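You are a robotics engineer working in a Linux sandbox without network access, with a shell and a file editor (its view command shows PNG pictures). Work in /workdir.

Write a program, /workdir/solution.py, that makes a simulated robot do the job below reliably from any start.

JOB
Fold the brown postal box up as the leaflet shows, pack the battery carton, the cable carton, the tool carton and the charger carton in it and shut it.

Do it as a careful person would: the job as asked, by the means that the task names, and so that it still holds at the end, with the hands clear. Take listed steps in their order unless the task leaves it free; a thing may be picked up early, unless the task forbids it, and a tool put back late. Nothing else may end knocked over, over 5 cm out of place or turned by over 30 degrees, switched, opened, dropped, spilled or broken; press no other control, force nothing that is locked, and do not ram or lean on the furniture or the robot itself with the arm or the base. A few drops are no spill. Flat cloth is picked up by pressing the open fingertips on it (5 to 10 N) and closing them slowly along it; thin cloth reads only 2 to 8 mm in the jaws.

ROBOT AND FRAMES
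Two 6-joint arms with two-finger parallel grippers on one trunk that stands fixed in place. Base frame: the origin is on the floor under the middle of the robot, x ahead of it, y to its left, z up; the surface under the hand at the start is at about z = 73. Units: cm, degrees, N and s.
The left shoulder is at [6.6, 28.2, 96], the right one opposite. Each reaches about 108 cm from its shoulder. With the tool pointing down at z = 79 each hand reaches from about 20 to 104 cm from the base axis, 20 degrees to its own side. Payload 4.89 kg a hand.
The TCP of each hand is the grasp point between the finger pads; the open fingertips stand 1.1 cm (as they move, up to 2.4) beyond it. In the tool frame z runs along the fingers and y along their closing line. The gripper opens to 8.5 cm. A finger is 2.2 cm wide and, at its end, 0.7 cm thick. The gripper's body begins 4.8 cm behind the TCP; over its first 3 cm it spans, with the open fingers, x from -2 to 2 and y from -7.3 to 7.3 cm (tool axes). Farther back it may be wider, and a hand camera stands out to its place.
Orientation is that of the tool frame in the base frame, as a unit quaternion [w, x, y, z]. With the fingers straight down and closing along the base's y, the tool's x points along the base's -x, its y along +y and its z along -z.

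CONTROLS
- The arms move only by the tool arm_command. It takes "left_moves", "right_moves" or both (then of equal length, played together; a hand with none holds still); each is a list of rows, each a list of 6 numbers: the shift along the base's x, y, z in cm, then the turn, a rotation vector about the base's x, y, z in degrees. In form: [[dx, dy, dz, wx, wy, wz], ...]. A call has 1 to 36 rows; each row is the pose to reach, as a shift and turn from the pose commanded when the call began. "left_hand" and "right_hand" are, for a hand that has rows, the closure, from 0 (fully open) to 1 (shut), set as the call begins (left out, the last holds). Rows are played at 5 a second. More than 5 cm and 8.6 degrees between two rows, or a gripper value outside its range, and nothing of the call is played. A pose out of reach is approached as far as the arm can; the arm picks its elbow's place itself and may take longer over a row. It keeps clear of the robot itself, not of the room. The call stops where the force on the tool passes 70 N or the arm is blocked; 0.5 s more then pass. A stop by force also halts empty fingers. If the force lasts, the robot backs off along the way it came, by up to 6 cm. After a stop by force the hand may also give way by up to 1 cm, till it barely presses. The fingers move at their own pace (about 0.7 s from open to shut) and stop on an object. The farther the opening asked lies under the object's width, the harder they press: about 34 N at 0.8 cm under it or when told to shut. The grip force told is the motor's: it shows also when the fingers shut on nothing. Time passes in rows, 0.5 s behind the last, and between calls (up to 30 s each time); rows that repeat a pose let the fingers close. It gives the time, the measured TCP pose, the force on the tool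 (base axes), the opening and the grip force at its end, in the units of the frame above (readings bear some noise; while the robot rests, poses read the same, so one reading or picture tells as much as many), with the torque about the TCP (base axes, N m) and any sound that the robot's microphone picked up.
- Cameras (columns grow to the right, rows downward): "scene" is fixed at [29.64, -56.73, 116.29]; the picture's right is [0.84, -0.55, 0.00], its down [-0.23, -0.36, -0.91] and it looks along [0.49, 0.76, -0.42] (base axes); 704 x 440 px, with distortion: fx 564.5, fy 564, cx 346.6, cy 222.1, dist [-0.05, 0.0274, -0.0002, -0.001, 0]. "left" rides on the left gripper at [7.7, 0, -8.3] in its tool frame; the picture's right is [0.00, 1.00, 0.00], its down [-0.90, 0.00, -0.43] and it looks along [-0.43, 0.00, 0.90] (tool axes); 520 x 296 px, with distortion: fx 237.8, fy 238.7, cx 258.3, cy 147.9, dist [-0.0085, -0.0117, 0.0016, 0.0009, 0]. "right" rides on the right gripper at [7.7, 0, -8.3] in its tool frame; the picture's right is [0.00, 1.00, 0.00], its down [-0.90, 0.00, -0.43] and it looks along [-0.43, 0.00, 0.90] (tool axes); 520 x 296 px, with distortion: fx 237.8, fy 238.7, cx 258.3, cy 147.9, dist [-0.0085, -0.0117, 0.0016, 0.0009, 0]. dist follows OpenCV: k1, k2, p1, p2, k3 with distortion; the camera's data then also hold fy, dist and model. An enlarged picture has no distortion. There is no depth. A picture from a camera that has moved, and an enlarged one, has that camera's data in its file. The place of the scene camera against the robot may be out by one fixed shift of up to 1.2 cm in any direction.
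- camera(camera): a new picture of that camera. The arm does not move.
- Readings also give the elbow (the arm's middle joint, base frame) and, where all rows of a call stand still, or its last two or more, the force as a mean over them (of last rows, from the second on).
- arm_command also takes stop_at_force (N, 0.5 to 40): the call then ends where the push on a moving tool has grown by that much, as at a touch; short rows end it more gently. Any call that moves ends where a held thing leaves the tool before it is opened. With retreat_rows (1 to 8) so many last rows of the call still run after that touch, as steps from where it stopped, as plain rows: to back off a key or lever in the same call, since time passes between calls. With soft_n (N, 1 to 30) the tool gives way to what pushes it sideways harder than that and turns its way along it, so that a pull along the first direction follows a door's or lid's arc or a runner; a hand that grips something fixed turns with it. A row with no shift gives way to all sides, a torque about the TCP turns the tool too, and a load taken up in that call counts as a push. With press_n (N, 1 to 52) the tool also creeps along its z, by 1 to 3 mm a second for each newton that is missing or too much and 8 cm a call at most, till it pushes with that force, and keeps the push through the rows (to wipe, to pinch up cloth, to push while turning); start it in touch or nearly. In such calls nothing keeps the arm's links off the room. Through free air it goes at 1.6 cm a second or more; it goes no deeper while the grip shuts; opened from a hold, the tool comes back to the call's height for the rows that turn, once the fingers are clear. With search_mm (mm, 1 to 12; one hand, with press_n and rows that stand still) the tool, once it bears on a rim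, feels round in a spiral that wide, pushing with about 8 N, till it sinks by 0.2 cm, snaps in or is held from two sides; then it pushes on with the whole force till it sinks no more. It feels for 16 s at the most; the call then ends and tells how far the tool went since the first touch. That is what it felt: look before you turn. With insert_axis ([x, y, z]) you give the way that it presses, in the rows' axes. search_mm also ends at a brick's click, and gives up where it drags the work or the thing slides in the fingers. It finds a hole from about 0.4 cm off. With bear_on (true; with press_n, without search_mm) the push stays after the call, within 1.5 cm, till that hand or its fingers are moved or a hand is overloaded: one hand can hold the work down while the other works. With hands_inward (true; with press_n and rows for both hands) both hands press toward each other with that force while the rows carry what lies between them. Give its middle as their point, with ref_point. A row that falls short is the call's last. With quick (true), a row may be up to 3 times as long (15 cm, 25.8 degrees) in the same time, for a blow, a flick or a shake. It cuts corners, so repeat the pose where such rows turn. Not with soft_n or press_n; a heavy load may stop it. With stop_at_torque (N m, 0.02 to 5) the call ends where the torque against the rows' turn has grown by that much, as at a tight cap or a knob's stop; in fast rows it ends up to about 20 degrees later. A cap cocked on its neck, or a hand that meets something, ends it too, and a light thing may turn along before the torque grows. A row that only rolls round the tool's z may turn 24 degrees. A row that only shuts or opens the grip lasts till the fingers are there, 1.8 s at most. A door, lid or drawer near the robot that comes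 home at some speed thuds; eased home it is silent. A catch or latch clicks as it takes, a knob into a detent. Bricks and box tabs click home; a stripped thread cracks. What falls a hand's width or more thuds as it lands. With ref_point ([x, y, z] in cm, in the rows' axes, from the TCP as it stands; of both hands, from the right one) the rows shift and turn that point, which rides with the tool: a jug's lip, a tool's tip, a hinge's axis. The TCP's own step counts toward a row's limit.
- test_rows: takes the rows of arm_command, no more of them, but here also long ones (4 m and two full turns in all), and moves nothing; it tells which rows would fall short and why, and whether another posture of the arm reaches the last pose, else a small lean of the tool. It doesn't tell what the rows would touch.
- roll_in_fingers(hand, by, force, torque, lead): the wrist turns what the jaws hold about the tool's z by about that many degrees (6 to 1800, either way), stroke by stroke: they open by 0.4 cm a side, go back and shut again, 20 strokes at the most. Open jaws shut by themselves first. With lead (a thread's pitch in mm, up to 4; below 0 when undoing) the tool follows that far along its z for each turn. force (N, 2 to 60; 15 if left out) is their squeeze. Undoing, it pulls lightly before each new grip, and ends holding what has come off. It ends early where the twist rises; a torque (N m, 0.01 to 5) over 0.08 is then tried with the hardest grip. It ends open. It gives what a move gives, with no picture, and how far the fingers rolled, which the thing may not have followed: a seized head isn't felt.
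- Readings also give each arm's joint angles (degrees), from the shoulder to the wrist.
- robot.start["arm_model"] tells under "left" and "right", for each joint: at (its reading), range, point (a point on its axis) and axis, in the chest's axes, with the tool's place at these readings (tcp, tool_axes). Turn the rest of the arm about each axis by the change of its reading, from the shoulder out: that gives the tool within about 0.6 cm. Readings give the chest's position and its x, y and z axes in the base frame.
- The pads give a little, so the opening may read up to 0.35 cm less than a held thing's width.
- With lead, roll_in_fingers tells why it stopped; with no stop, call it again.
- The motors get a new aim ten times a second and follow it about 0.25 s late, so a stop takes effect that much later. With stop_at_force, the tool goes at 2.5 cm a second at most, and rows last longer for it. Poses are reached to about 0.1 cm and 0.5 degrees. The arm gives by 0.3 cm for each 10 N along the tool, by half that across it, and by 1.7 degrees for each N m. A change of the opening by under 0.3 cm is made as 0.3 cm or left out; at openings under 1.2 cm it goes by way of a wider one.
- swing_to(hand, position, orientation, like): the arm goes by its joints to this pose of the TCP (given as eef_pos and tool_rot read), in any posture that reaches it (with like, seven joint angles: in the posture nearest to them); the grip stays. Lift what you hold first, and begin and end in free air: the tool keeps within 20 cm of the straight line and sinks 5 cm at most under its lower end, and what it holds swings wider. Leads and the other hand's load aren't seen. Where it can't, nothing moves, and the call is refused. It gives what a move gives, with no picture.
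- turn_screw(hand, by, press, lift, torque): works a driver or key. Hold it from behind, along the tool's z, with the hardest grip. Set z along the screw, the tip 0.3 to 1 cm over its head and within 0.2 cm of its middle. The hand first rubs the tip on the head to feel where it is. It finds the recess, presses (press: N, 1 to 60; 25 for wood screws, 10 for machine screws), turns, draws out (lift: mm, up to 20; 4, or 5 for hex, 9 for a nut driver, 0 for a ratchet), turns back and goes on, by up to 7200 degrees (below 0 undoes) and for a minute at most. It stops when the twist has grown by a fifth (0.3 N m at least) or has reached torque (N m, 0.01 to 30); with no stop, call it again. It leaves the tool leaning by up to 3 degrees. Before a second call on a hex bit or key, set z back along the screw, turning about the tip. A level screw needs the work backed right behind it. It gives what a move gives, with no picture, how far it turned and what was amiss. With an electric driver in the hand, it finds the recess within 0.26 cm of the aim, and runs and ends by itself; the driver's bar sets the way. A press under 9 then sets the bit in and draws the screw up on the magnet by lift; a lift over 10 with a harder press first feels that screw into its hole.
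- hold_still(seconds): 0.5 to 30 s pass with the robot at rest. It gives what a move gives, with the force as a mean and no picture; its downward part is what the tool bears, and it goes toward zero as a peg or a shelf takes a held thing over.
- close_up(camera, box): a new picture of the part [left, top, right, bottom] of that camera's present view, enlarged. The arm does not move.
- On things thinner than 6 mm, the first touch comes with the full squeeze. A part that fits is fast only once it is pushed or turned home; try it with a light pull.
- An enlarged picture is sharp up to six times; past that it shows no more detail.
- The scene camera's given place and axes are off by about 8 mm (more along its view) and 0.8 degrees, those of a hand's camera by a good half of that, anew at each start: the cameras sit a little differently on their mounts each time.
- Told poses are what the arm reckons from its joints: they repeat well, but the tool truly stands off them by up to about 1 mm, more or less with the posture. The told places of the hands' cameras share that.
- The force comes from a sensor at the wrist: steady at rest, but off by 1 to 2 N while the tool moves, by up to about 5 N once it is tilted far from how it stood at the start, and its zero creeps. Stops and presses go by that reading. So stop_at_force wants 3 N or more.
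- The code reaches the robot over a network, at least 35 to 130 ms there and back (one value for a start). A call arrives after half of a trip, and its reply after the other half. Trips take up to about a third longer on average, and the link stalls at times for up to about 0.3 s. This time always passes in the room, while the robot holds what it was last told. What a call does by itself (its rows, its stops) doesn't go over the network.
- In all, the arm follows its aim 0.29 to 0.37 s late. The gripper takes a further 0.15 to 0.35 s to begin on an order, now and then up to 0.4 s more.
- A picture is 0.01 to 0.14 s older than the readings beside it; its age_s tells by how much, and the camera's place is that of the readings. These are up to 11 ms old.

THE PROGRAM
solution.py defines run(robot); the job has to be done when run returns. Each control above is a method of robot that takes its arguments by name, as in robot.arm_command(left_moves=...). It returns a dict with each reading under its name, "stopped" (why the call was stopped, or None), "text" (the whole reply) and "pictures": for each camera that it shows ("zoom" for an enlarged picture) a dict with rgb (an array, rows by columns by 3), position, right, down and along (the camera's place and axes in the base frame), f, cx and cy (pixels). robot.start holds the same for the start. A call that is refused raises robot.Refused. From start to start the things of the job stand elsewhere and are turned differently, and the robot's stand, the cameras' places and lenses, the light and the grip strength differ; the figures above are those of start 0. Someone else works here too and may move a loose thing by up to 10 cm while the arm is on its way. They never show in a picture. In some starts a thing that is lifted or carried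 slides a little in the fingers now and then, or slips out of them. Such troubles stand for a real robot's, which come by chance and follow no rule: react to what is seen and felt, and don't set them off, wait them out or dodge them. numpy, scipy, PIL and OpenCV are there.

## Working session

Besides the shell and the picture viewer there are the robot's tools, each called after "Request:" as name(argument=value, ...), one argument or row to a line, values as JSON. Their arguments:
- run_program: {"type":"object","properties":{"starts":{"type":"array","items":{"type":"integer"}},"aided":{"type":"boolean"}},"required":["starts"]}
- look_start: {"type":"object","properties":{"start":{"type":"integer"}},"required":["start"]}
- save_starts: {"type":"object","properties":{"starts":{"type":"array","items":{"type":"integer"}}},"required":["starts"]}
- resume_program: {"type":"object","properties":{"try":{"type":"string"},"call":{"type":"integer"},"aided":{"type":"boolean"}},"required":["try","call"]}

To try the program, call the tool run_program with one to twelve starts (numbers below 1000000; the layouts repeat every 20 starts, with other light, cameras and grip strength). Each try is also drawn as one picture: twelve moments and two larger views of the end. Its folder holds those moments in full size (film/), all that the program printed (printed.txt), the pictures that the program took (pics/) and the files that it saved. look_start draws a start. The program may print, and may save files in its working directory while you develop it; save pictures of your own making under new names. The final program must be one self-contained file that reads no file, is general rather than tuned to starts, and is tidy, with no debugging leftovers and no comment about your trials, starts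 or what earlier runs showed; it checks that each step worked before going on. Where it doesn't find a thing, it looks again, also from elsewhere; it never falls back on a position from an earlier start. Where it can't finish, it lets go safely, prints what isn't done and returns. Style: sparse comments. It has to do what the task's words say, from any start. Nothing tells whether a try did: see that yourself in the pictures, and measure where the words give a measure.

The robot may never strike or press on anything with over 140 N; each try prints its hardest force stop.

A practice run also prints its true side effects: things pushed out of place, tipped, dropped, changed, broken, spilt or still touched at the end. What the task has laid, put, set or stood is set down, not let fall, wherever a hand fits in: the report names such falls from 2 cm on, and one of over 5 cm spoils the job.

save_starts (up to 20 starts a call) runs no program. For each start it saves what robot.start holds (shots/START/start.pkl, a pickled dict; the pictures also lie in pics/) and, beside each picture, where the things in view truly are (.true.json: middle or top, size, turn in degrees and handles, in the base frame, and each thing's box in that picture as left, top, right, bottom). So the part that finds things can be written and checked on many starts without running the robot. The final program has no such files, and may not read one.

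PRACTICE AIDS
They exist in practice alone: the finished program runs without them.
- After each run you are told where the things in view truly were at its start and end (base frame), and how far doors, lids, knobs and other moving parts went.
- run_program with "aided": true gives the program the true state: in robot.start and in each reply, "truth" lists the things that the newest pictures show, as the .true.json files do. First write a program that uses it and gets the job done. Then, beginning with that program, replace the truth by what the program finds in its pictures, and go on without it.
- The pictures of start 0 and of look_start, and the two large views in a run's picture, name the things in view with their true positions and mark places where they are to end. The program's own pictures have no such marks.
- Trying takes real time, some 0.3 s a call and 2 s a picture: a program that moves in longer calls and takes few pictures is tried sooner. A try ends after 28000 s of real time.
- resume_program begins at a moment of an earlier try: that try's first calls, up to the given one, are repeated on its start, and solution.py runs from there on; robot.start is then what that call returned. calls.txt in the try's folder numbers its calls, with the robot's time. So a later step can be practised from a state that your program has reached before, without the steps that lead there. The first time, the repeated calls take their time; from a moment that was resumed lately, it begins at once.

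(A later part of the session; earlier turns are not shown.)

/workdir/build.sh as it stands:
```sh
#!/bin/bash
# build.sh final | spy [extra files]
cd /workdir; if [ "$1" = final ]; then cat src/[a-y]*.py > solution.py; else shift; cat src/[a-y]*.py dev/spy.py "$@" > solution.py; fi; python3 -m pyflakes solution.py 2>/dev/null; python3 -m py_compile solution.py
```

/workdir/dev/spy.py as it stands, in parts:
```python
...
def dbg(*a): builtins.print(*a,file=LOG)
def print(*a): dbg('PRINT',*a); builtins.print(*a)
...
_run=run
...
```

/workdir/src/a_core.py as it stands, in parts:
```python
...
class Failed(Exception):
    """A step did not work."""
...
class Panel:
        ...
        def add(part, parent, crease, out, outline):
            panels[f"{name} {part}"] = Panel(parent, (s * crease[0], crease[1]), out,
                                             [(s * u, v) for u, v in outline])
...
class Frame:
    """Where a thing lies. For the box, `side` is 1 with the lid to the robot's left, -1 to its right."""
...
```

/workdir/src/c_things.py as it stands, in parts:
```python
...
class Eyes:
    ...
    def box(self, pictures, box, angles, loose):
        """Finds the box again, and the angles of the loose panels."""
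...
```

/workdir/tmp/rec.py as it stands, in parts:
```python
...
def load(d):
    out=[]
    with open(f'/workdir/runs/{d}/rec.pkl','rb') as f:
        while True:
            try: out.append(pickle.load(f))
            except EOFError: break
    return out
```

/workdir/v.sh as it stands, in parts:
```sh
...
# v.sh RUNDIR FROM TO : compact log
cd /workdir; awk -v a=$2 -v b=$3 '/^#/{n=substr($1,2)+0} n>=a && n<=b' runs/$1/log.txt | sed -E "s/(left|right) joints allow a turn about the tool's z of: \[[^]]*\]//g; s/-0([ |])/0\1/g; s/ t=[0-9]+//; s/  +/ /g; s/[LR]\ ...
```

```bash
cd /workdir && python3 tmp/anom.py 045 | cut -c1-220 | head -70
```

```text
== 045_start40 pry 6 bend 13 pick 5 seek 0 lower 5 ear 4 roll 0 tuck 8 minfit 0.84
== 045_start43 pry 6 bend 13 pick 4 seek 0 lower 4 ear 4 roll 0 tuck 8 minfit 0.81
    #125 t=324 close_front.pinch_front: T=97 I=60 L(-0 -1 6|3.5) R(0 0 0|2.6) stopped in row 3 (right hand): the held thing left the tool
    #195 t=473 pack.put.pick:  char[63.7 -29.1 74.2 145] L(-0 -0 0|8.5) R(-0 1 -0|6.0) stopped in row 14 (right hand): the force on the tool changed by as much as was asked
    MOVED char (57.5, -29.3) (63.7, -29.1) #195 t=473 pack.put.pick:  char[63.7 -29.1 74
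== 045_start48 pry 6 bend 13 pick 4 seek 0 lower 4 ear 4 roll 0 tuck 8 minfit 0.75
== 045_start53 pry 6 bend 13 pick 4 seek 0 lower 4 ear 4 roll 0 tuck 8 minfit 0.77
    #125 t=327 close_front.pinch_front: I=61 B=1 L(-1 2 5|3.5) R(0 -0 -3|2.5) stopped in row 3 (right hand): the held thing left the tool
== 045_start62 pry 6 bend 13 pick 4 seek 0 lower 4 ear 4 roll 0 tuck 8 minfit 0.84
== 045_start67 pry 6 bend 13 pick 4 seek 0 lower 4 ear 4 roll 0 tuck 8 minfit 0.77
    #196 t=480 pack.put.pick:  char[76.1 -35.9 74.2 -150] L(1 0 -0|8.5) R(1 -1 1|6.0) stopped in row 14 (right hand): the force on the tool changed by as much as was asked
    MOVED char (82.5, -35.5) (76.1, -35.9) #196 t=480 pack.put.pick:  char[76.1 -35.9 74
== 045_start71 pry 6 bend 13 pick 4 seek 0 lower 4 ear 4 roll 0 tuck 8 minfit 0.81
    MOVED batt (42.0, 40.5) (49.3, 40.5) #139 t=361 put.pick.travel:  batt[49.3 40.5 7
    MOVED batt (49.3, 40.5) (51.5, 40.6) #141 t=366 seek.look_down.travel:  batt[51.5 
== 045_start75 pry 7 bend 13 pick 4 seek 0 lower 4 ear 4 roll 0 tuck 8 minfit 0.84
    #135 t=343 close_front.pinch_front: LFe=90 RFe=90 T=97 I=56 L(-1 1 4|3.5) R(-0 1 -0|2.6) stopped in row 3 (right hand): the held thing left the tool
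== 045_start77 pry 6 bend 13 pick 4 seek 0 lower 4 ear 4 roll 0 tuck 8 minfit 0.84
== 045_start79 pry 6 bend 13 pick 5 seek 0 lower 4 ear 4 roll 0 tuck 8 minfit 0.81
    #148 t=378 deliver.carry.travel:  batt[54.0 20.4 73.8 107] L(-0 -0 0|3.6) R(-0 0 1|8.5) stopped in row 10 (left hand): the held thing left the tool
```

```bash
cd /workdir && ls; ls tmp | head -80; find . -iname "*leaf*" | head; ls runs | head -20; ls runs/001_start0/pics | head -20
```

```text
__pycache__
build.sh
dev
last.sh
pics
runs
shots
solution.py
src
src_old
start0
tmp
v.sh
a.png
all0a.png
all0b.png
all1a.png
all1b.png
anom.py
b.png
cal.py
cal2.py
f0.txt
f2.txt
f_pack_old.py
fit.py
g.py
geo.py
inhand.pkl
lay.py
layout.py
layout2.py
leaf.png
lib.py
log.txt
looks.py
o.png
rec.pkl
rec.py
src_033
src_034
start.pkl
t1.py
t2.py
t3.py
t4.py
top.py
v1.py
v10.py
v11.py
v12.py
v2.py
v3.py
v4.py
v5.py
v6.py
v7.py
v8.py
v9.py
./tmp/leaf.png
002_start2
003_start2
004_start3
005_start3
006_start3
006_start9
007_start3
007_start9
008_start3
008_start9
009_start9
010_start9
011_start11
012_start10
013_start10
013_start11
013_start5
014_start5
015_start5
016_start5ls: cannot access 'runs/001_start0/pics': No such file or directory
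```

View /workdir/tmp/leaf.png

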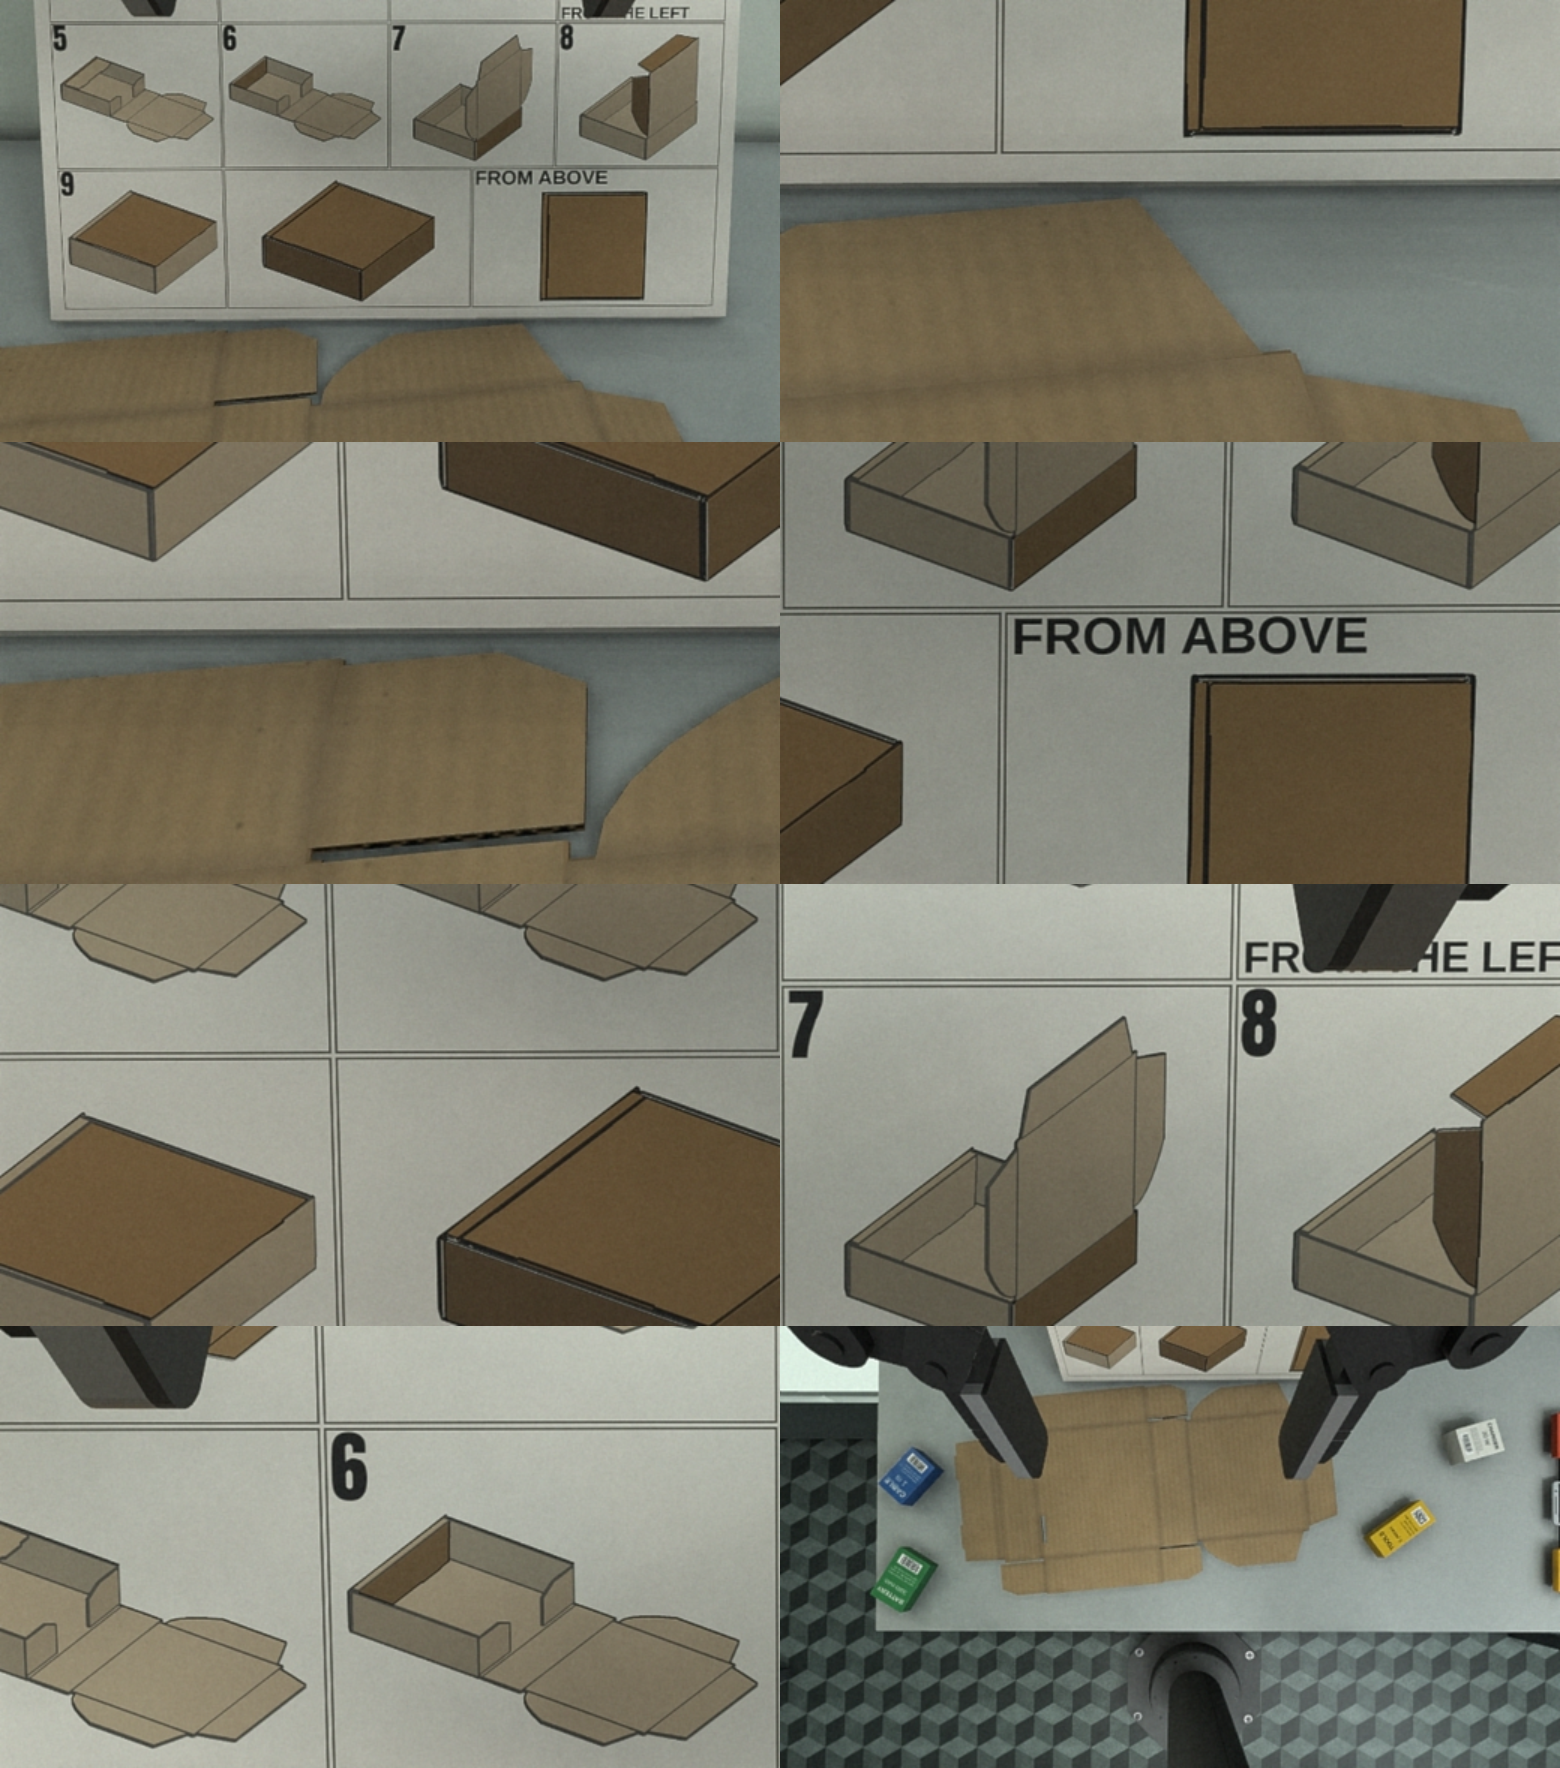

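```bash
cd /workdir && cat > dev/t22.py <<'E'
def main(robot):
    x=round(SPY.T['brown postal box']['centre'][0],1)
    case={59.8:'A',54.1:'B',53.3:'C',51.2:'D',58.8:'E'}[x]; dbg('CASE',case)
    done=set()
    def once(name,before=None,after=None):
        g=getattr(Closer,name)
        def w(self,*a,**k):
            first=name not in done; done.add(name)
            if first and before: dbg('FAULT before',name); before(self)
            r=g(self,*a,**k)
            if first and after: dbg('FAULT after',name); after(self)
            return r
        setattr(Closer,name,w)
    def shift(dx,dy,dyaw):
        def f(J): J.box=Frame(J.box.origin[0]+dx,J.box.origin[1]+dy,J.box.yaw+dyaw,J.box.side)
        return f
    def fail(J): raise Failed('injected')
    if case=='A':
        once('raise_sides',before=shift(-3,8,12)); once('fold_ears',before=shift(-2,-7,-8)); once('close_front',before=shift(-5,5,5))
        once('pack',before=shift(-3,-8,10)); once('crease_wings',before=shift(0,7,0)); once('shut',before=shift(-4,6,0))
    if case=='B': once('raise_back',after=fail)
    if case=='C': once('wings_in',after=fail)
    if case=='D':
        tp=tuck_pose; n=[0]
        def bad(opening,deeper=0.0):
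            if deeper>0: n[0]=1
            return tp(opening,deeper-(0 if n[0] else 1.0))
        globals()['tuck_pose']=bad
    if case=='E': once('roll_front',after=fail); once('lift_lid',after=fail)
    _run(robot)
E
./build.sh spy dev/t22.py
```

```text
(no output)
```

Request:
run_program(
  starts=[3,11,13,15,8],
  aided=true,
)

```text
start 3: the program ran to its end; ended at 942 s after 388 calls; force stops 0; side effects: none; picture: runs/046_start3/film.png
truly, at the start (base frame, cm): brown postal box middle [59.8, 5.0, 73.1], turned 0.0 degrees; battery carton middle [48.4, 45.8, 73.8], turned -141.0 degrees; brown postal box inside top [59.8, 5.2, 73.3], turned 0.0 degrees; cable carton middle [74.9, 42.8, 74.0], turned -164.0 degrees; tool carton middle [46.8, -16.3, 73.9], turned 49.0 degrees; charger carton middle [57.5, -29.3, 74.2], turned 148.0 degrees; brown postal box lid flap middle [59.6, 35.4, 73.1], turned to 0.0 degrees (shut 90.0, open 0.0); brown postal box lid middle [59.6, 25.7, 73.1], turned to 0.0 degrees (shut 90.0, open 0.0); brown postal box left lid wing middle [49.6, 26.0, 73.1], turned to 0.0 degrees (shut 90.0, open 0.0); brown postal box right lid wing middle [69.7, 26.1, 73.1], turned to 0.0 degrees (shut 90.0, open 0.0); brown postal box inner wall middle [59.9, -11.2, 73.1], turned to 0.0 degrees (shut 90.0, open 0.0); brown postal box wall top middle [59.9, -8.4, 73.1], turned to -0.0 degrees (shut 90.0, open 0.0); brown postal box front wall middle [59.9, -5.6, 73.1], turned to -0.0 degrees (shut 90.0, open 0.0); brown postal box left front ear middle [48.8, -5.8, 73.1], turned to -0.0 degrees (shut 90.0, open 0.0); brown postal box back wall middle [59.7, 15.6, 73.1], turned to -0.0 degrees (shut 90.0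, open 0.0); brown postal box right front ear middle [71.0, -5.7, 73.1], turned to -0.0 degrees (shut 90.0, open 0.0)
truly, at the end (base frame, cm): brown postal box inside top [55.4, -12.0, 73.3], turned 2.0 degrees; brown postal box wall top middle [55.7, -20.0, 78.0], turned to 91.9 degrees (shut 90.0, open 0.0); brown postal box back wall middle [55.1, -4.0, 75.6], turned to 90.5 degrees (shut 90.0, open 0.0); brown postal box lid flap middle [55.7, -19.2, 76.1], turned to 93.8 degrees (shut 90.0, open 0.0); brown postal box front wall middle [55.7, -20.3, 75.6], turned to 89.4 degrees (shut 90.0, open 0.0); brown postal box inner wall middle [55.7, -19.6, 75.6], turned to 87.3 degrees (shut 90.0, open 0.0); brown postal box lid middle [55.4, -11.7, 78.1], turned to 89.3 degrees (shut 90.0, open 0.0); brown postal box right lid wing middle [63.7, -11.7, 76.2], turned to 87.7 degrees (shut 90.0, open 0.0); brown postal box right side middle [64.1, -11.8, 75.6], turned to 89.4 degrees (shut 90.0, open 0.0); brown postal box left lid wing middle [47.1, -12.4, 76.2], turned to 87.8 degrees (shut 90.0, open 0.0); brown postal box left side middle [46.7, -12.5, 75.6], turned to 89.9 degrees (shut 90.0, open 0.0); postal box leaflet middle [83.4, 9.4, 86.3], turned -88.0 degrees; new screen middle [57.5, -44.5, 74.0], turned -90.0 degrees; wooden parts rest middle [57.5, -44.5, 73.4], turned -90.0 degrees; red pressure pad middle [66.5, -44.5, 74.3], turned -90.0 degrees; open yellow phone middle [48.5, -44.5, 74.3], turned -90.0 degrees
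truly, parts that move: brown postal box lid flap turns from 90 (shut) to 0 (open) degrees: 0 at the start, 0 to 159.9 on the way, 93.8 at the end; brown postal box lid turns from 90 (shut) to 0 (open) degrees: 0 at the start, -0.9 to 89.3 on the way, 89.3 at the end; brown postal box left lid wing turns from 90 (shut) to 0 (open) degrees: 0 at the start, 0 to 101.4 on the way, 87.8 at the end; brown postal box right lid wing turns from 90 (shut) to 0 (open) degrees: 0 at the start, 0 to 96.3 on the way, 87.7 at the end; brown postal box inner wall turns from 90 (shut) to 0 (open) degrees: 0 at the start, -0.1 to 108.8 on the way, 87.3 at the end; brown postal box wall top turns from 90 (shut) to 0 (open) degrees: -0 at the start, -0 to 97.6 on the way, 91.9 at the end; brown postal box front wall turns from 90 (shut) to 0 (open) degrees: -0 at the start, -0.1 to 91.8 on the way, 89.4 at the end; brown postal box left front ear turns from 90 (shut) to 0 (open) degrees: -0 at the start, -27.9 to 154.9 on the way, 89.6 at the end
Could not raise the sides: the box has moved
Could not roll the front wall over: the box has moved
Could not pack the cartons: the box has moved
Could not crease the lid's wings: the box has moved
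Could not shut the lid: the box has moved
The box is folded, packed and shut.

start 11: the program ran to its end; ended at 841 s after 343 calls; force stops 0; side effects: none; picture: runs/046_start11/film.png
truly, at the start (base frame, cm): brown postal box middle [54.1, 4.7, 73.1], turned 1.0 degrees; battery carton middle [42.0, 40.5, 73.8], turned 22.0 degrees; brown postal box inside top [54.1, 4.9, 73.3], turned 1.0 degrees; cable carton middle [68.2, 41.0, 74.0], turned -48.0 degrees; tool carton middle [50.7, -32.8, 73.9], turned 105.0 degrees; charger carton middle [64.1, -21.8, 74.2], turned 162.0 degrees; brown postal box right lid wing middle [63.8, 25.9, 73.1], turned to 0.0 degrees (shut 90.0, open 0.0); brown postal box inner wall middle [54.4, -11.5, 73.1], turned to 0.0 degrees (shut 90.0, open 0.0); brown postal box right front ear middle [65.4, -5.9, 73.1], turned to -0.0 degrees (shut 90.0, open 0.0); brown postal box wall top middle [54.3, -8.7, 73.1], turned to -0.0 degrees (shut 90.0, open 0.0); postal box leaflet middle [79.0, 0.7, 86.3], turned -89.0 degrees; brown postal box front wall middle [54.3, -5.9, 73.1], turned to -0.0 degrees (shut 90.0, open 0.0); brown postal box lid flap middle [53.6, 35.0, 73.1], turned to 0.0 degrees (shut 90.0, open 0.0); brown postal box right back ear middle [65.0, 15.4, 73.1], turned to 0.0 degrees (shut 90.0, open 0.0); brown postal box lid middle [53.7, 25.4, 73.1], turned to 0.0 degrees (shut 90.0, open 0.0); red pressure pad middle [61.5, -49.5, 74.3], turned -90.0 degrees
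truly, at the end (base frame, cm): brown postal box middle [51.0, -12.1, 73.1], turned 3.0 degrees; brown postal box inside top [51.0, -12.0, 73.3], turned 3.0 degrees; brown postal box wall top middle [51.5, -20.0, 78.1], turned to 90.2 degrees (shut 90.0, open 0.0); brown postal box back wall middle [50.6, -4.0, 75.6], turned to 90.5 degrees (shut 90.0, open 0.0); brown postal box lid flap middle [51.4, -19.2, 76.1], turned to 93.4 degrees (shut 90.0, open 0.0); brown postal box front wall middle [51.5, -20.3, 75.6], turned to 89.4 degrees (shut 90.0, open 0.0); brown postal box inner wall middle [51.5, -19.6, 75.6], turned to 89.0 degrees (shut 90.0, open 0.0); brown postal box lid middle [51.0, -11.7, 78.1], turned to 89.3 degrees (shut 90.0, open 0.0); brown postal box right lid wing middle [59.3, -11.6, 76.2], turned to 87.7 degrees (shut 90.0, open 0.0); brown postal box right side middle [59.7, -11.7, 75.6], turned to 89.2 degrees (shut 90.0, open 0.0); brown postal box left lid wing middle [42.8, -12.5, 76.2], turned to 87.8 degrees (shut 90.0, open 0.0); brown postal box left side middle [42.4, -12.6, 75.6], turned to 89.9 degrees (shut 90.0, open 0.0); postal box leaflet middle [79.0, 0.7, 86.3], turned -89.0 degrees; new screen middle [52.5, -49.5, 74.0], turned -90.0 degrees; red pressure pad middle [61.5, -49.5, 74.3], turned -90.0 degrees; wooden parts rest middle [52.5, -49.5, 73.4], turned -90.0 degrees
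truly, parts that move: brown postal box right lid wing turns from 90 (shut) to 0 (open) degrees: 0 at the start, 0 to 96 on the way, 87.7 at the end; brown postal box inner wall turns from 90 (shut) to 0 (open) degrees: 0 at the start, 0 to 109.7 on the way, 89 at the end; brown postal box right front ear turns from 90 (shut) to 0 (open) degrees: -0 at the start, -19.8 to 155.1 on the way, 89.6 at the end; brown postal box wall top turns from 90 (shut) to 0 (open) degrees: -0 at the start, -0 to 97 on the way, 90.2 at the end; brown postal box front wall turns from 90 (shut) to 0 (open) degrees: -0 at the start, -0.1 to 92.2 on the way, 89.4 at the end; brown postal box lid flap turns from 90 (shut) to 0 (open) degrees: 0 at the start, 0 to 159.3 on the way, 93.4 at the end; brown postal box right back ear turns from 90 (shut) to 0 (open) degrees: 0 at the start, -19.8 to 155.2 on the way, 90 at the end; brown postal box lid turns from 90 (shut) to 0 (open) degrees: 0 at the start, -0.8 to 89.3 on the way, 89.3 at the end
Could not shut the lid: injected
The box is folded, packed and shut.

start 13: the program ran to its end; ended at 860 s after 363 calls; force stops 0; side effects: none; picture: runs/046_start13/film.png
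truly, at the start (base frame, cm): brown postal box middle [53.3, -9.3, 73.2], turned 19.0 degrees; battery carton middle [55.8, 28.0, 73.8], turned -32.0 degrees; brown postal box inside top [53.2, -9.1, 73.3], turned 19.0 degrees; cable carton middle [68.8, 29.7, 74.0], turned -29.0 degrees; tool carton middle [50.2, -39.1, 73.9], turned 94.0 degrees; charger carton middle [41.0, -31.8, 74.2], turned 118.0 degrees; postal box leaflet middle [78.9, -0.6, 86.3], turned -89.0 degrees; brown postal box right lid wing middle [55.9, 13.9, 73.1], turned to 0.0 degrees (shut 90.0, open 0.0); brown postal box right back ear middle [60.3, 4.3, 73.2], turned to 0.0 degrees (shut 90.0, open 0.0); brown postal box inner wall middle [58.6, -24.6, 73.1], turned to 0.0 degrees (shut 90.0, open 0.0); brown postal box wall top middle [57.7, -22.0, 73.1], turned to 0.0 degrees (shut 90.0, open 0.0); brown postal box lid middle [46.4, 10.3, 73.1], turned to 0.0 degrees (shut 90.0, open 0.0); brown postal box lid flap middle [43.3, 19.4, 73.1], turned to 0.0 degrees (shut 90.0, open 0.0); brown postal box front wall middle [56.8, -19.3, 73.1], turned to 0.0 degrees (shut 90.0, open 0.0); brown postal box right side middle [63.8, -5.6, 73.2], turned to 0.0 degrees (shut 90.0, open 0.0); red pressure pad middle [61.5, -59.5, 74.3], turned -90.0 degrees
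truly, at the end (base frame, cm): brown postal box middle [49.9, -11.9, 73.1], turned 2.0 degrees; brown postal box inside top [49.9, -11.8, 73.3], turned 2.0 degrees; brown postal box wall top middle [50.2, -19.8, 78.0], turned to 92.3 degrees (shut 90.0, open 0.0); brown postal box back wall middle [49.6, -3.8, 75.6], turned to 90.5 degrees (shut 90.0, open 0.0); brown postal box lid flap middle [50.2, -19.0, 76.2], turned to 92.7 degrees (shut 90.0, open 0.0); brown postal box front wall middle [50.2, -20.1, 75.6], turned to 89.4 degrees (shut 90.0, open 0.0); brown postal box inner wall middle [50.2, -19.4, 75.6], turned to 86.9 degrees (shut 90.0, open 0.0); brown postal box lid middle [49.9, -11.5, 78.1], turned to 89.1 degrees (shut 90.0, open 0.0); brown postal box right lid wing middle [58.2, -11.5, 76.2], turned to 87.7 degrees (shut 90.0, open 0.0); brown postal box right side middle [58.6, -11.6, 75.6], turned to 89.4 degrees (shut 90.0, open 0.0); brown postal box left lid wing middle [41.7, -12.1, 76.2], turned to 87.7 degrees (shut 90.0, open 0.0); brown postal box left side middle [41.3, -12.3, 75.6], turned to 89.5 degrees (shut 90.0, open 0.0); postal box leaflet middle [79.0, -0.6, 86.3], turned -89.0 degrees; new screen middle [52.5, -59.5, 74.0], turned -90.0 degrees; wooden parts rest middle [52.5, -59.5, 73.4], turned -90.0 degrees; red pressure pad middle [61.5, -59.5, 74.3], turned -90.0 degrees
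truly, parts that move: brown postal box right lid wing turns from 90 (shut) to 0 (open) degrees: 0 at the start, 0 to 108.4 on the way, 87.7 at the end; brown postal box right back ear turns from 90 (shut) to 0 (open) degrees: 0 at the start, -23.5 to 154.3 on the way, 90 at the end; brown postal box inner wall turns from 90 (shut) to 0 (open) degrees: 0 at the start, 0 to 110.5 on the way, 86.9 at the end; brown postal box wall top turns from 90 (shut) to 0 (open) degrees: 0 at the start, 0 to 97.3 on the way, 92.3 at the end; brown postal box lid turns from 90 (shut) to 0 (open) degrees: 0 at the start, -0.8 to 89.1 on the way, 89.1 at the end; brown postal box lid flap turns from 90 (shut) to 0 (open) degrees: 0 at the start, 0 to 158 on the way, 92.7 at the end; brown postal box front wall turns from 90 (shut) to 0 (open) degrees: 0 at the start, -0.1 to 92.2 on the way, 89.4 at the end; brown postal box right side turns from 90 (shut) to 0 (open) degrees: 0 at the start, 0 to 144.6 on the way, 89.4 at the end
Could not shut the lid: injected
The box is folded, packed and shut.

start 15: the program ran to its end; ended at 815 s after 346 calls; force stops 1, the hardest at 70 N; side effects: none; picture: runs/046_start15/film.png
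truly, at the start (base frame, cm): brown postal box middle [51.2, -10.6, 73.1], turned -8.0 degrees; battery carton middle [42.1, 25.5, 73.8], turned 67.0 degrees; brown postal box inside top [51.3, -10.5, 73.3], turned -8.0 degrees; cable carton middle [65.9, 29.1, 74.0], turned 102.0 degrees; tool carton middle [51.0, -40.5, 73.9], turned -172.0 degrees; charger carton middle [65.8, -32.1, 74.2], turned -13.0 degrees; brown postal box lid middle [54.3, 9.9, 73.1], turned to 0.0 degrees (shut 90.0, open 0.0); brown postal box lid flap middle [55.7, 19.4, 73.1], turned to 0.0 degrees (shut 90.0, open 0.0); brown postal box left lid wing middle [44.3, 11.7, 73.1], turned to 0.0 degrees (shut 90.0, open 0.0); brown postal box right lid wing middle [64.3, 8.7, 73.1], turned to 0.0 degrees (shut 90.0, open 0.0); brown postal box back wall middle [52.8, -0.1, 73.1], turned to -0.0 degrees (shut 90.0, open 0.0); red pressure pad middle [61.5, -59.5, 74.3], turned -90.0 degrees; brown postal box right front ear middle [60.7, -22.9, 73.1], turned to -0.0 degrees (shut 90.0, open 0.0); brown postal box inner wall middle [48.9, -26.6, 73.1], turned to 0.0 degrees (shut 90.0, open 0.0); new screen middle [52.5, -59.5, 74.0], turned -90.0 degrees; brown postal box left back ear middle [41.8, 1.4, 73.1], turned to 0.0 degrees (shut 90.0, open 0.0)
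truly, at the end (base frame, cm): brown postal box middle [49.9, -11.8, 73.1], turned 4.0 degrees; brown postal box inside top [49.9, -11.7, 73.3], turned 4.0 degrees; brown postal box back wall middle [49.4, -3.7, 75.6], turned to 90.5 degrees (shut 90.0, open 0.0); brown postal box wall top middle [50.5, -19.7, 78.0], turned to 92.6 degrees (shut 90.0, open 0.0); brown postal box lid middle [49.9, -11.4, 78.1], turned to 89.3 degrees (shut 90.0, open 0.0); brown postal box lid flap middle [50.4, -18.9, 76.1], turned to 93.3 degrees (shut 90.0, open 0.0); brown postal box front wall middle [50.5, -20.0, 75.6], turned to 89.4 degrees (shut 90.0, open 0.0); brown postal box inner wall middle [50.4, -19.3, 75.6], turned to 86.5 degrees (shut 90.0, open 0.0); brown postal box right lid wing middle [58.2, -11.1, 76.2], turned to 87.8 degrees (shut 90.0, open 0.0); brown postal box right side middle [58.6, -11.2, 75.6], turned to 89.5 degrees (shut 90.0, open 0.0); brown postal box left lid wing middle [41.7, -12.3, 76.2], turned to 87.8 degrees (shut 90.0, open 0.0); brown postal box left side middle [41.3, -12.4, 75.6], turned to 89.8 degrees (shut 90.0, open 0.0); postal box leaflet middle [78.3, -1.9, 86.3], turned -87.0 degrees; new screen middle [52.5, -59.5, 74.0], turned -90.0 degrees; wooden parts rest middle [52.5, -59.5, 73.4], turned -90.0 degrees; red pressure pad middle [61.5, -59.5, 74.3], turned -90.0 degrees
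truly, parts that move: brown postal box lid turns from 90 (shut) to 0 (open) degrees: 0 at the start, -0.8 to 89.3 on the way, 89.3 at the end; brown postal box lid flap turns from 90 (shut) to 0 (open) degrees: 0 at the start, 0 to 159.2 on the way, 93.3 at the end; brown postal box left lid wing turns from 90 (shut) to 0 (open) degrees: 0 at the start, 0 to 99.9 on the way, 87.8 at the end; brown postal box right lid wing turns from 90 (shut) to 0 (open) degrees: 0 at the start, 0 to 98.3 on the way, 87.8 at the end; brown postal box back wall turns from 90 (shut) to 0 (open) degrees: -0 at the start, -0.2 to 90.5 on the way, 90.5 at the end; brown postal box right front ear turns from 90 (shut) to 0 (open) degrees: -0 at the start, -21.6 to 156.5 on the way, 89.6 at the end; brown postal box inner wall turns from 90 (shut) to 0 (open) degrees: 0 at the start, 0 to 105.9 on the way, 86.5 at the end; brown postal box left back ear turns from 90 (shut) to 0 (open) degrees: 0 at the start, -25.4 to 153.9 on the way, 90 at the end
Could not crease the lid's flap: stopped in row 4 (left hand): the force on the tool passed its limit at 70 N (the readings are from after the stop); the commanded pose is now the measured one
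The box is folded, packed and shut.

start 8: the program ran to its end; ended at 710 s after 302 calls; force stops 0; side effects: none; picture: runs/046_start8/film.png
truly, at the start (base frame, cm): brown postal box middle [58.8, -3.5, 73.1], turned 30.0 degrees; battery carton middle [56.9, 36.5, 73.8], turned -175.0 degrees; brown postal box inside top [58.7, -3.4, 73.3], turned 30.0 degrees; cable carton middle [67.4, 39.1, 74.0], turned -87.0 degrees; tool carton middle [62.2, -35.7, 73.9], turned -155.0 degrees; charger carton middle [49.0, -22.4, 74.2], turned 33.0 degrees; brown postal box right lid wing middle [56.9, 19.8, 73.1], turned to 0.0 degrees (shut 90.0, open 0.0); brown postal box inner wall middle [66.9, -17.5, 73.1], turned to -0.0 degrees (shut 90.0, open 0.0); brown postal box right back ear middle [63.0, 11.2, 73.1], turned to 0.0 degrees (shut 90.0, open 0.0); brown postal box wall top middle [65.6, -15.1, 73.1], turned to -0.0 degrees (shut 90.0, open 0.0); red pressure pad middle [71.5, -49.5, 74.3], turned -90.0 degrees; brown postal box front wall middle [64.1, -12.7, 73.1], turned to -0.0 degrees (shut 90.0, open 0.0); brown postal box lid middle [48.3, 14.4, 73.1], turned to 0.0 degrees (shut 90.0, open 0.0); new screen middle [62.5, -49.5, 74.0], turned -90.0 degrees; postal box leaflet middle [88.3, 8.0, 86.3], turned -87.0 degrees; brown postal box left front ear middle [54.6, -18.4, 73.1], turned to -0.0 degrees (shut 90.0, open 0.0)
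truly, at the end (base frame, cm): brown postal box middle [60.1, -3.7, 73.1], turned 2.0 degrees; battery carton middle [56.9, 36.5, 73.8], turned -175.0 degrees; brown postal box inside top [60.1, -3.5, 73.3], turned 2.0 degrees; cable carton middle [67.4, 39.1, 74.0], turned -87.0 degrees; tool carton middle [62.2, -35.7, 73.9], turned -155.0 degrees; charger carton middle [49.0, -22.4, 74.2], turned 33.0 degrees; brown postal box inner wall middle [60.6, -17.0, 77.5], turned to 24.1 degrees (shut 90.0, open 0.0); brown postal box wall top middle [60.6, -16.7, 74.8], turned to 45.2 degrees (shut 90.0, open 0.0); brown postal box lid flap middle [59.0, 26.7, 73.2], turned to 0.1 degrees (shut 90.0, open 0.0); brown postal box left front ear middle [54.3, -12.1, 76.0], turned to 82.7 degrees (shut 90.0, open 0.0); brown postal box front wall middle [60.5, -14.2, 73.8], turned to 16.4 degrees (shut 90.0, open 0.0); brown postal box right front ear middle [66.3, -11.4, 75.8], turned to 87.6 degrees (shut 90.0, open 0.0); open yellow phone middle [53.5, -49.5, 74.3], turned -90.0 degrees; brown postal box left lid wing middle [49.3, 17.0, 73.1], turned to -0.0 degrees (shut 90.0, open 0.0); new screen middle [62.5, -49.5, 74.0], turned -90.0 degrees; brown postal box lid middle [59.4, 17.1, 73.1], turned to -0.0 degrees (shut 90.0, open 0.0)
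truly, parts that move: brown postal box right lid wing turns from 90 (shut) to 0 (open) degrees: 0 at the start, 0 to 0.1 on the way, 0.1 at the end; brown postal box inner wall turns from 90 (shut) to 0 (open) degrees: -0 at the start, -0 to 52.9 on the way, 24.1 at the end; brown postal box right back ear turns from 90 (shut) to 0 (open) degrees: 0 at the start, -22.7 to 154.9 on the way, 88.5 at the end; brown postal box wall top turns from 90 (shut) to 0 (open) degrees: -0 at the start, -0 to 97.7 on the way, 45.2 at the end; brown postal box front wall turns from 90 (shut) to 0 (open) degrees: -0 at the start, -0.1 to 91.9 on the way, 16.4 at the end; brown postal box lid turns from 90 (shut) to 0 (open) degrees: 0 at the start, -0.3 to 0.1 on the way, -0 at the end; brown postal box left front ear turns from 90 (shut) to 0 (open) degrees: -0 at the start, -25.1 to 157.2 on the way, 82.7 at the end; brown postal box left side turns from 90 (shut) to 0 (open) degrees: 0 at the start, 0 to 145.2 on the way, 81.4 at the end
Could not roll the front wall over: injected
Could not roll the front wall over: the tabs do not click into their slots
Could not roll the front wall over: the front wall does not lift
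Could not roll the front wall over: the front wall does not lift
Not done: roll the front wall over, pack the cartons, crease the lid's wings, crease the lid's flap, shut the lid
```

```bash
cd /workdir && cat runs/046_start3/printed.txt; echo; grep -n -B9 -A8 "passed its limit" runs/046_start15/log.txt | head -22 | cut -c1-170; echo; awk '/FAULT after roll_front/{f=1} f' runs/046_start8/log.txt | grep -vE "FIND|withdraw" | head -22 | cut -c1-150
```

```text
Could not raise the sides: the box has moved
Could not roll the front wall over: the box has moved
Could not pack the cartons: the box has moved
Could not crease the lid's wings: the box has moved
Could not shut the lid: the box has moved
The box is folded, packed and shut.

287-#257 t=596 crease_flap.hold.press:  L(0 0 2|8.5) R(-2 1 43|4.0)
288-#258 t=599 look.view.travel:  L(0 1 1|8.5) R(-2 0 44|4.0)
289-  FIT look.box.fit 0.94 [50.3 -12.1 2.3] err [0.12 0.07] 
290-#260 t=604 raise_panel.pry.travel:  L(0 0 1|0.0) R(-2 1 43|4.0)
291-#261 t=606 raise_panel.pry.sink:  L(-0 -0 0|0.0) R(-2 1 44|4.0)
292-#262 t=608 crease_flap.raise_panel.pry:  L(-2 14 7|0.0) R(-1 -9 43|4.0)
293-#263 t=610 crease_flap.raise_panel.pry:  L(-2 20 7|0.0) R(-1 -10 43|4.0)
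294-#264 t=613 crease_flap.raise_panel.pry: Fl=50 L(-3 12 8|0.0) R(-1 -10 42|4.0)
295-#265 t=615 crease_flap.raise_panel.pry: Fl=22 L(-0 -0 1|0.0) R(-1 0 42|4.0)
296:#266 t=616 crease_flap.raise_panel.bend:  L(-1 -1 2|0.0) R(-1 -0 5|3.5) stopped in row 4 (left hand): the force on the tool passed its limit at 70 N (the readings are
297:PRINT Could not crease the lid's flap: stopped in row 4 (left hand): the force on the tool passed its limit at 70 N (the readings are from after the stop); the comman
298-#267 t=617 withdraw:  L(-0 -0 1|0.0) R(-1 0 5|3.5)
299-#268 t=618 withdraw.grip:  L(-1 -0 2|1.5) R(-1 1 5|3.5)
300-#269 t=620 withdraw:  L(-1 -0 2|1.5) R(-1 1 4|3.5)
301-#270 t=622 withdraw.grip:  L(-1 -0 2|1.5) R(-2 2 1|5.0)
302-#271 t=628 withdraw.travel:  L(0 0 0|1.5) R(-1 2 0|5.0)
303-#272 t=631 take_stock.pair:  L(0 0 2|8.5) R(0 1 0|8.5)
304-  FIT take_stock.box.fit 0.97 [50.3 -12.1 2.3] err [0.06 0.06] f=23
305-  FIND take_stock.spot batt 0.13 [82.65 41.56 73.  ] 25 err [36.45 50.76 -0.25]

FAULT after roll_front
PRINT Could not roll the front wall over: injected
#133 t=363 take_stock.pair:  L(1 -0 1|8.5) R(-1 -0 1|8.5)
  FIT take_stock.box.fit 0.92 [60.3 -3.6 2.1] err [-0.12 -0.24] fw=52
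#136 t=372 close_front.hold.travel: Ls=87 Rs=86 L(-0 -2 0|3.4) R(0 -0 1|8.5)
#137 t=375 look.view.travel:  L(-0 -2 0|3.4) R(-1 -0 1|8.5)
  FIT look.box.fit 0.66 [60.2 -3.5 1.9] err [-0.16 -0.13] 
  FIT look.box.fit 0.65 [60.2 -3.5 1.9] err [-0.16 -0.13] 
#139 t=379 close_front.hold.sink:  L(0 -2 0|3.4) R(-1 -0 1|8.5)
#140 t=381 close_front.hold.press: T=56 L(3 -2 28|3.6) R(-2 -0 1|8.5)
#141 t=382 close_front.hold.press:  L(-0 -1 36|3.6) R(-1 -0 1|8.5)
#142 t=384 look.view.travel:  L(-0 -1 36|3.6) R(-1 -0 1|8.5)
  FIT look.box.fit 0.66 [60.2 -3.5 1.9] err [-0.18 -0.04] 
  FIT look.box.fit 0.67 [60.2 -3.5 1.9] err [-0.19 -0.04] 
#144 t=393 close_front.roll_front:  L(-0 -1 37|3.6) R(1 -0 1|0.0)
#145 t=394 close_front.roll_front:  L(-0 -1 36|3.6) R(1 -1 1|0.0)
#146 t=398 close_front.roll_front:  L(-0 -1 36|3.6) R(0 0 0|0.0)
#147 t=400 close_front.roll_front:  L(-0 -1 36|3.6) R(-0 -1 0|0.0)
#148 t=404 close_front.roll_front:  L(-0 -1 37|3.6) R(-0 -0 1|0.0)
#149 t=405 close_front.roll_front:  L(-1 -1 36|3.6) R(0 -0 0|1.5)
#150 t=407 close_front.roll_front: Ls=86 F=43 T=53 I=27 L(-0 -1 36|3.6) R(-0 0 1|3.0)
#151 t=408 close_front.roll_front: F=36 T=47 I=25 L(-1 -1 36|3.6) R(0 1 1|4.6)
```

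```bash
cd /workdir && cat > tmp/r1.py <<'E'
import pickle,sys,numpy as np
np.set_printoptions(precision=2,suppress=True,linewidth=200)
f=open(f'/workdir/runs/{sys.argv[1]}/rec.pkl','rb'); a,b=int(sys.argv[2]),int(sys.argv[3])
while 1:
    try: n,nm,kw,r=pickle.load(f)
    except EOFError: break
    if a<=n<=b and nm=='arm_command':
        print(n,r['clock'],'L',r['left_eef_pos'],r['left_joint angles'],'R',r['right_eef_pos'],r['right_joint angles'])
        if n==b:
            for h in ('left','right'):
                if h+'_moves' in kw: print(h,np.array(kw[h+'_moves'][:7]))
            print([l for l in r['text'].split('\n') if not l.startswith(('left_','right_','chest','truth'))][:6])
E
python3 tmp/r1.py 046_start15 264 266 | cut -c1-900; grep -l "passed its limit" runs/03[4-9]*/log.txt runs/04*/log.txt
```

```text
264 613.0 L [49.08, 19.94, 78.53] [11.3, 21.2, 0.0, 125.8, 146.9, 90.5, -76.3] R [49.3, 8.12, 75.62] [31.3, 39.3, 0.0, 106.7, 157.0, 73.2, -59.3]
265 614.9 L [49.01, 22.0, 76.66] [8.5, 23.0, 0.0, 128.1, 151.1, 89.9, -79.0] R [49.28, 8.1, 75.65] [31.1, 39.2, 0.0, 107.1, 157.6, 72.7, -59.4]
266 616.2 L [49.0, 22.18, 75.58] [1.3, 23.9, 0.0, 132.0, 156.5, 76.9, -86.1] R [49.32, 8.09, 75.78] [31.0, 39.0, 0.0, 107.1, 157.4, 72.7, -59.4]
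left [[ -0.01   0.13  -0.57  -7.49  -0.3    0.  ]
 [ -0.01   0.26  -1.13 -14.99  -0.6    0.  ]
 [  0.02  -0.54  -1.13 -14.99  -0.6    0.  ]
 [  0.03  -0.78  -0.56 -14.99  -0.6    0.  ]
 [  0.04  -1.12  -0.03 -14.99  -0.6    0.  ]
 [  0.06  -1.52   0.44 -14.99  -0.6    0.  ]
 [  0.08  -2.     0.84 -14.99  -0.6    0.  ]]
['clock: 616.2', "left joints allow a turn about the tool's z of: [80.0, -260.0]", 'stops so far: 1, the hardest at 70 N', 'stopped in row 4 (left hand): the force on the tool passed its limit at 70 N (the readings are from after the stop); the commanded pose is now the measured one']
runs/046_start15/log.txt
```

```bash
cd /workdir && awk '/FAULT before fold_ears/{f=1} f' runs/046_start3/log.txt | grep -vE "FIND|withdraw" | head -8 | cut -c1-150; grep -E "tuck_flap" runs/046_start15/log.txt | sed -E 's/stopped in row.*/STOP/; s/ t=[0-9]+//' | cut -c1-120 | head -14
```

```text
FAULT before fold_ears
#74 t=186 seek.look_down.travel:  L(0 -1 0|8.5) R(-0 -0 -0|8.5)
#76 t=190 put.pick.travel:  L(-0 -1 1|8.5) R(-0 0 0|5.0)
#78 t=194 make_room.put.pick:  L(0 -1 0|8.5) R(0 -0 -0|5.0)
#79 t=196 put.pick.grip:  L(-0 -1 0|8.5) R(-0 -0 0|3.4)
#80 t=200 deliver.carry.travel:  tool[52.1 19.8 80.1 83] L(0 -1 -0|8.5) R(0 -0 -0|3.4)
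  FIT deliver.box.fit 0.04 [52.6 -0.5 -7.4] err [-2.32 -6.9 ] 
  FIT deliver.box.fit 0.95 [54.9 6.4 1.4] err [ 0.01 -0.04] 
#329 shut.tuck_flap.travel:  L(-1 -1 -0|4.6) R(-2 3 -0|0.0)
#330 shut.tuck_flap: Lid=66 L(-0 0 2|4.7) R(-2 3 -0|0.0)
#331 shut.tuck_flap: Lid=72 Rw=88 L(-2 -1 2|4.6) R(-2 3 1|0.0)
#332 shut.tuck_flap: Lid=74 Fl=93 batt[45.9 -9.5 74.1 93] L(0 -1 3|4.5) R(-2 2 1|0.0) STOP
#333 shut.tuck_flap:  L(1 -2 3|4.5) R(-3 3 -0|0.0)
#334 shut.tuck_flap:  tool[47.2 -15.5 74.2 -87] L(-0 -1 1|4.4) R(-1 4 1|0.0) STOP
#335 shut.tuck_flap:  L(-1 -1 -0|4.4) R(-1 3 0|0.0)
#336 shut.tuck_flap: Lid=79 Fl=100 brow[49.9 -11.8 73.1 4] batt[45.8 -8.9 74.1 94] cabl[53.8 -8.1 74.3 94] tool[47.1 -14
#337 shut.tuck_flap: Fl=97 L(-1 -1 0|4.4) R(-1 2 -1|0.0)
#338 shut.tuck_flap: Lid=89 Fl=93 L(-1 -1 -0|4.4) R(-2 2 2|0.0)
#339 shut.tuck_flap:  L(-1 -1 -1|4.4) R(-2 2 1|0.0)
#340 tuck_flap.step_aside.travel:  L(0 -1 0|4.4) R(-1 2 1|0.0)
#341 shut.tuck_flap:  L(0 -0 0|4.4) R(-1 2 1|0.0)
#342 shut.tuck_flap:  L(0 -0 1|4.4) R(-2 3 -0|0.0)
```

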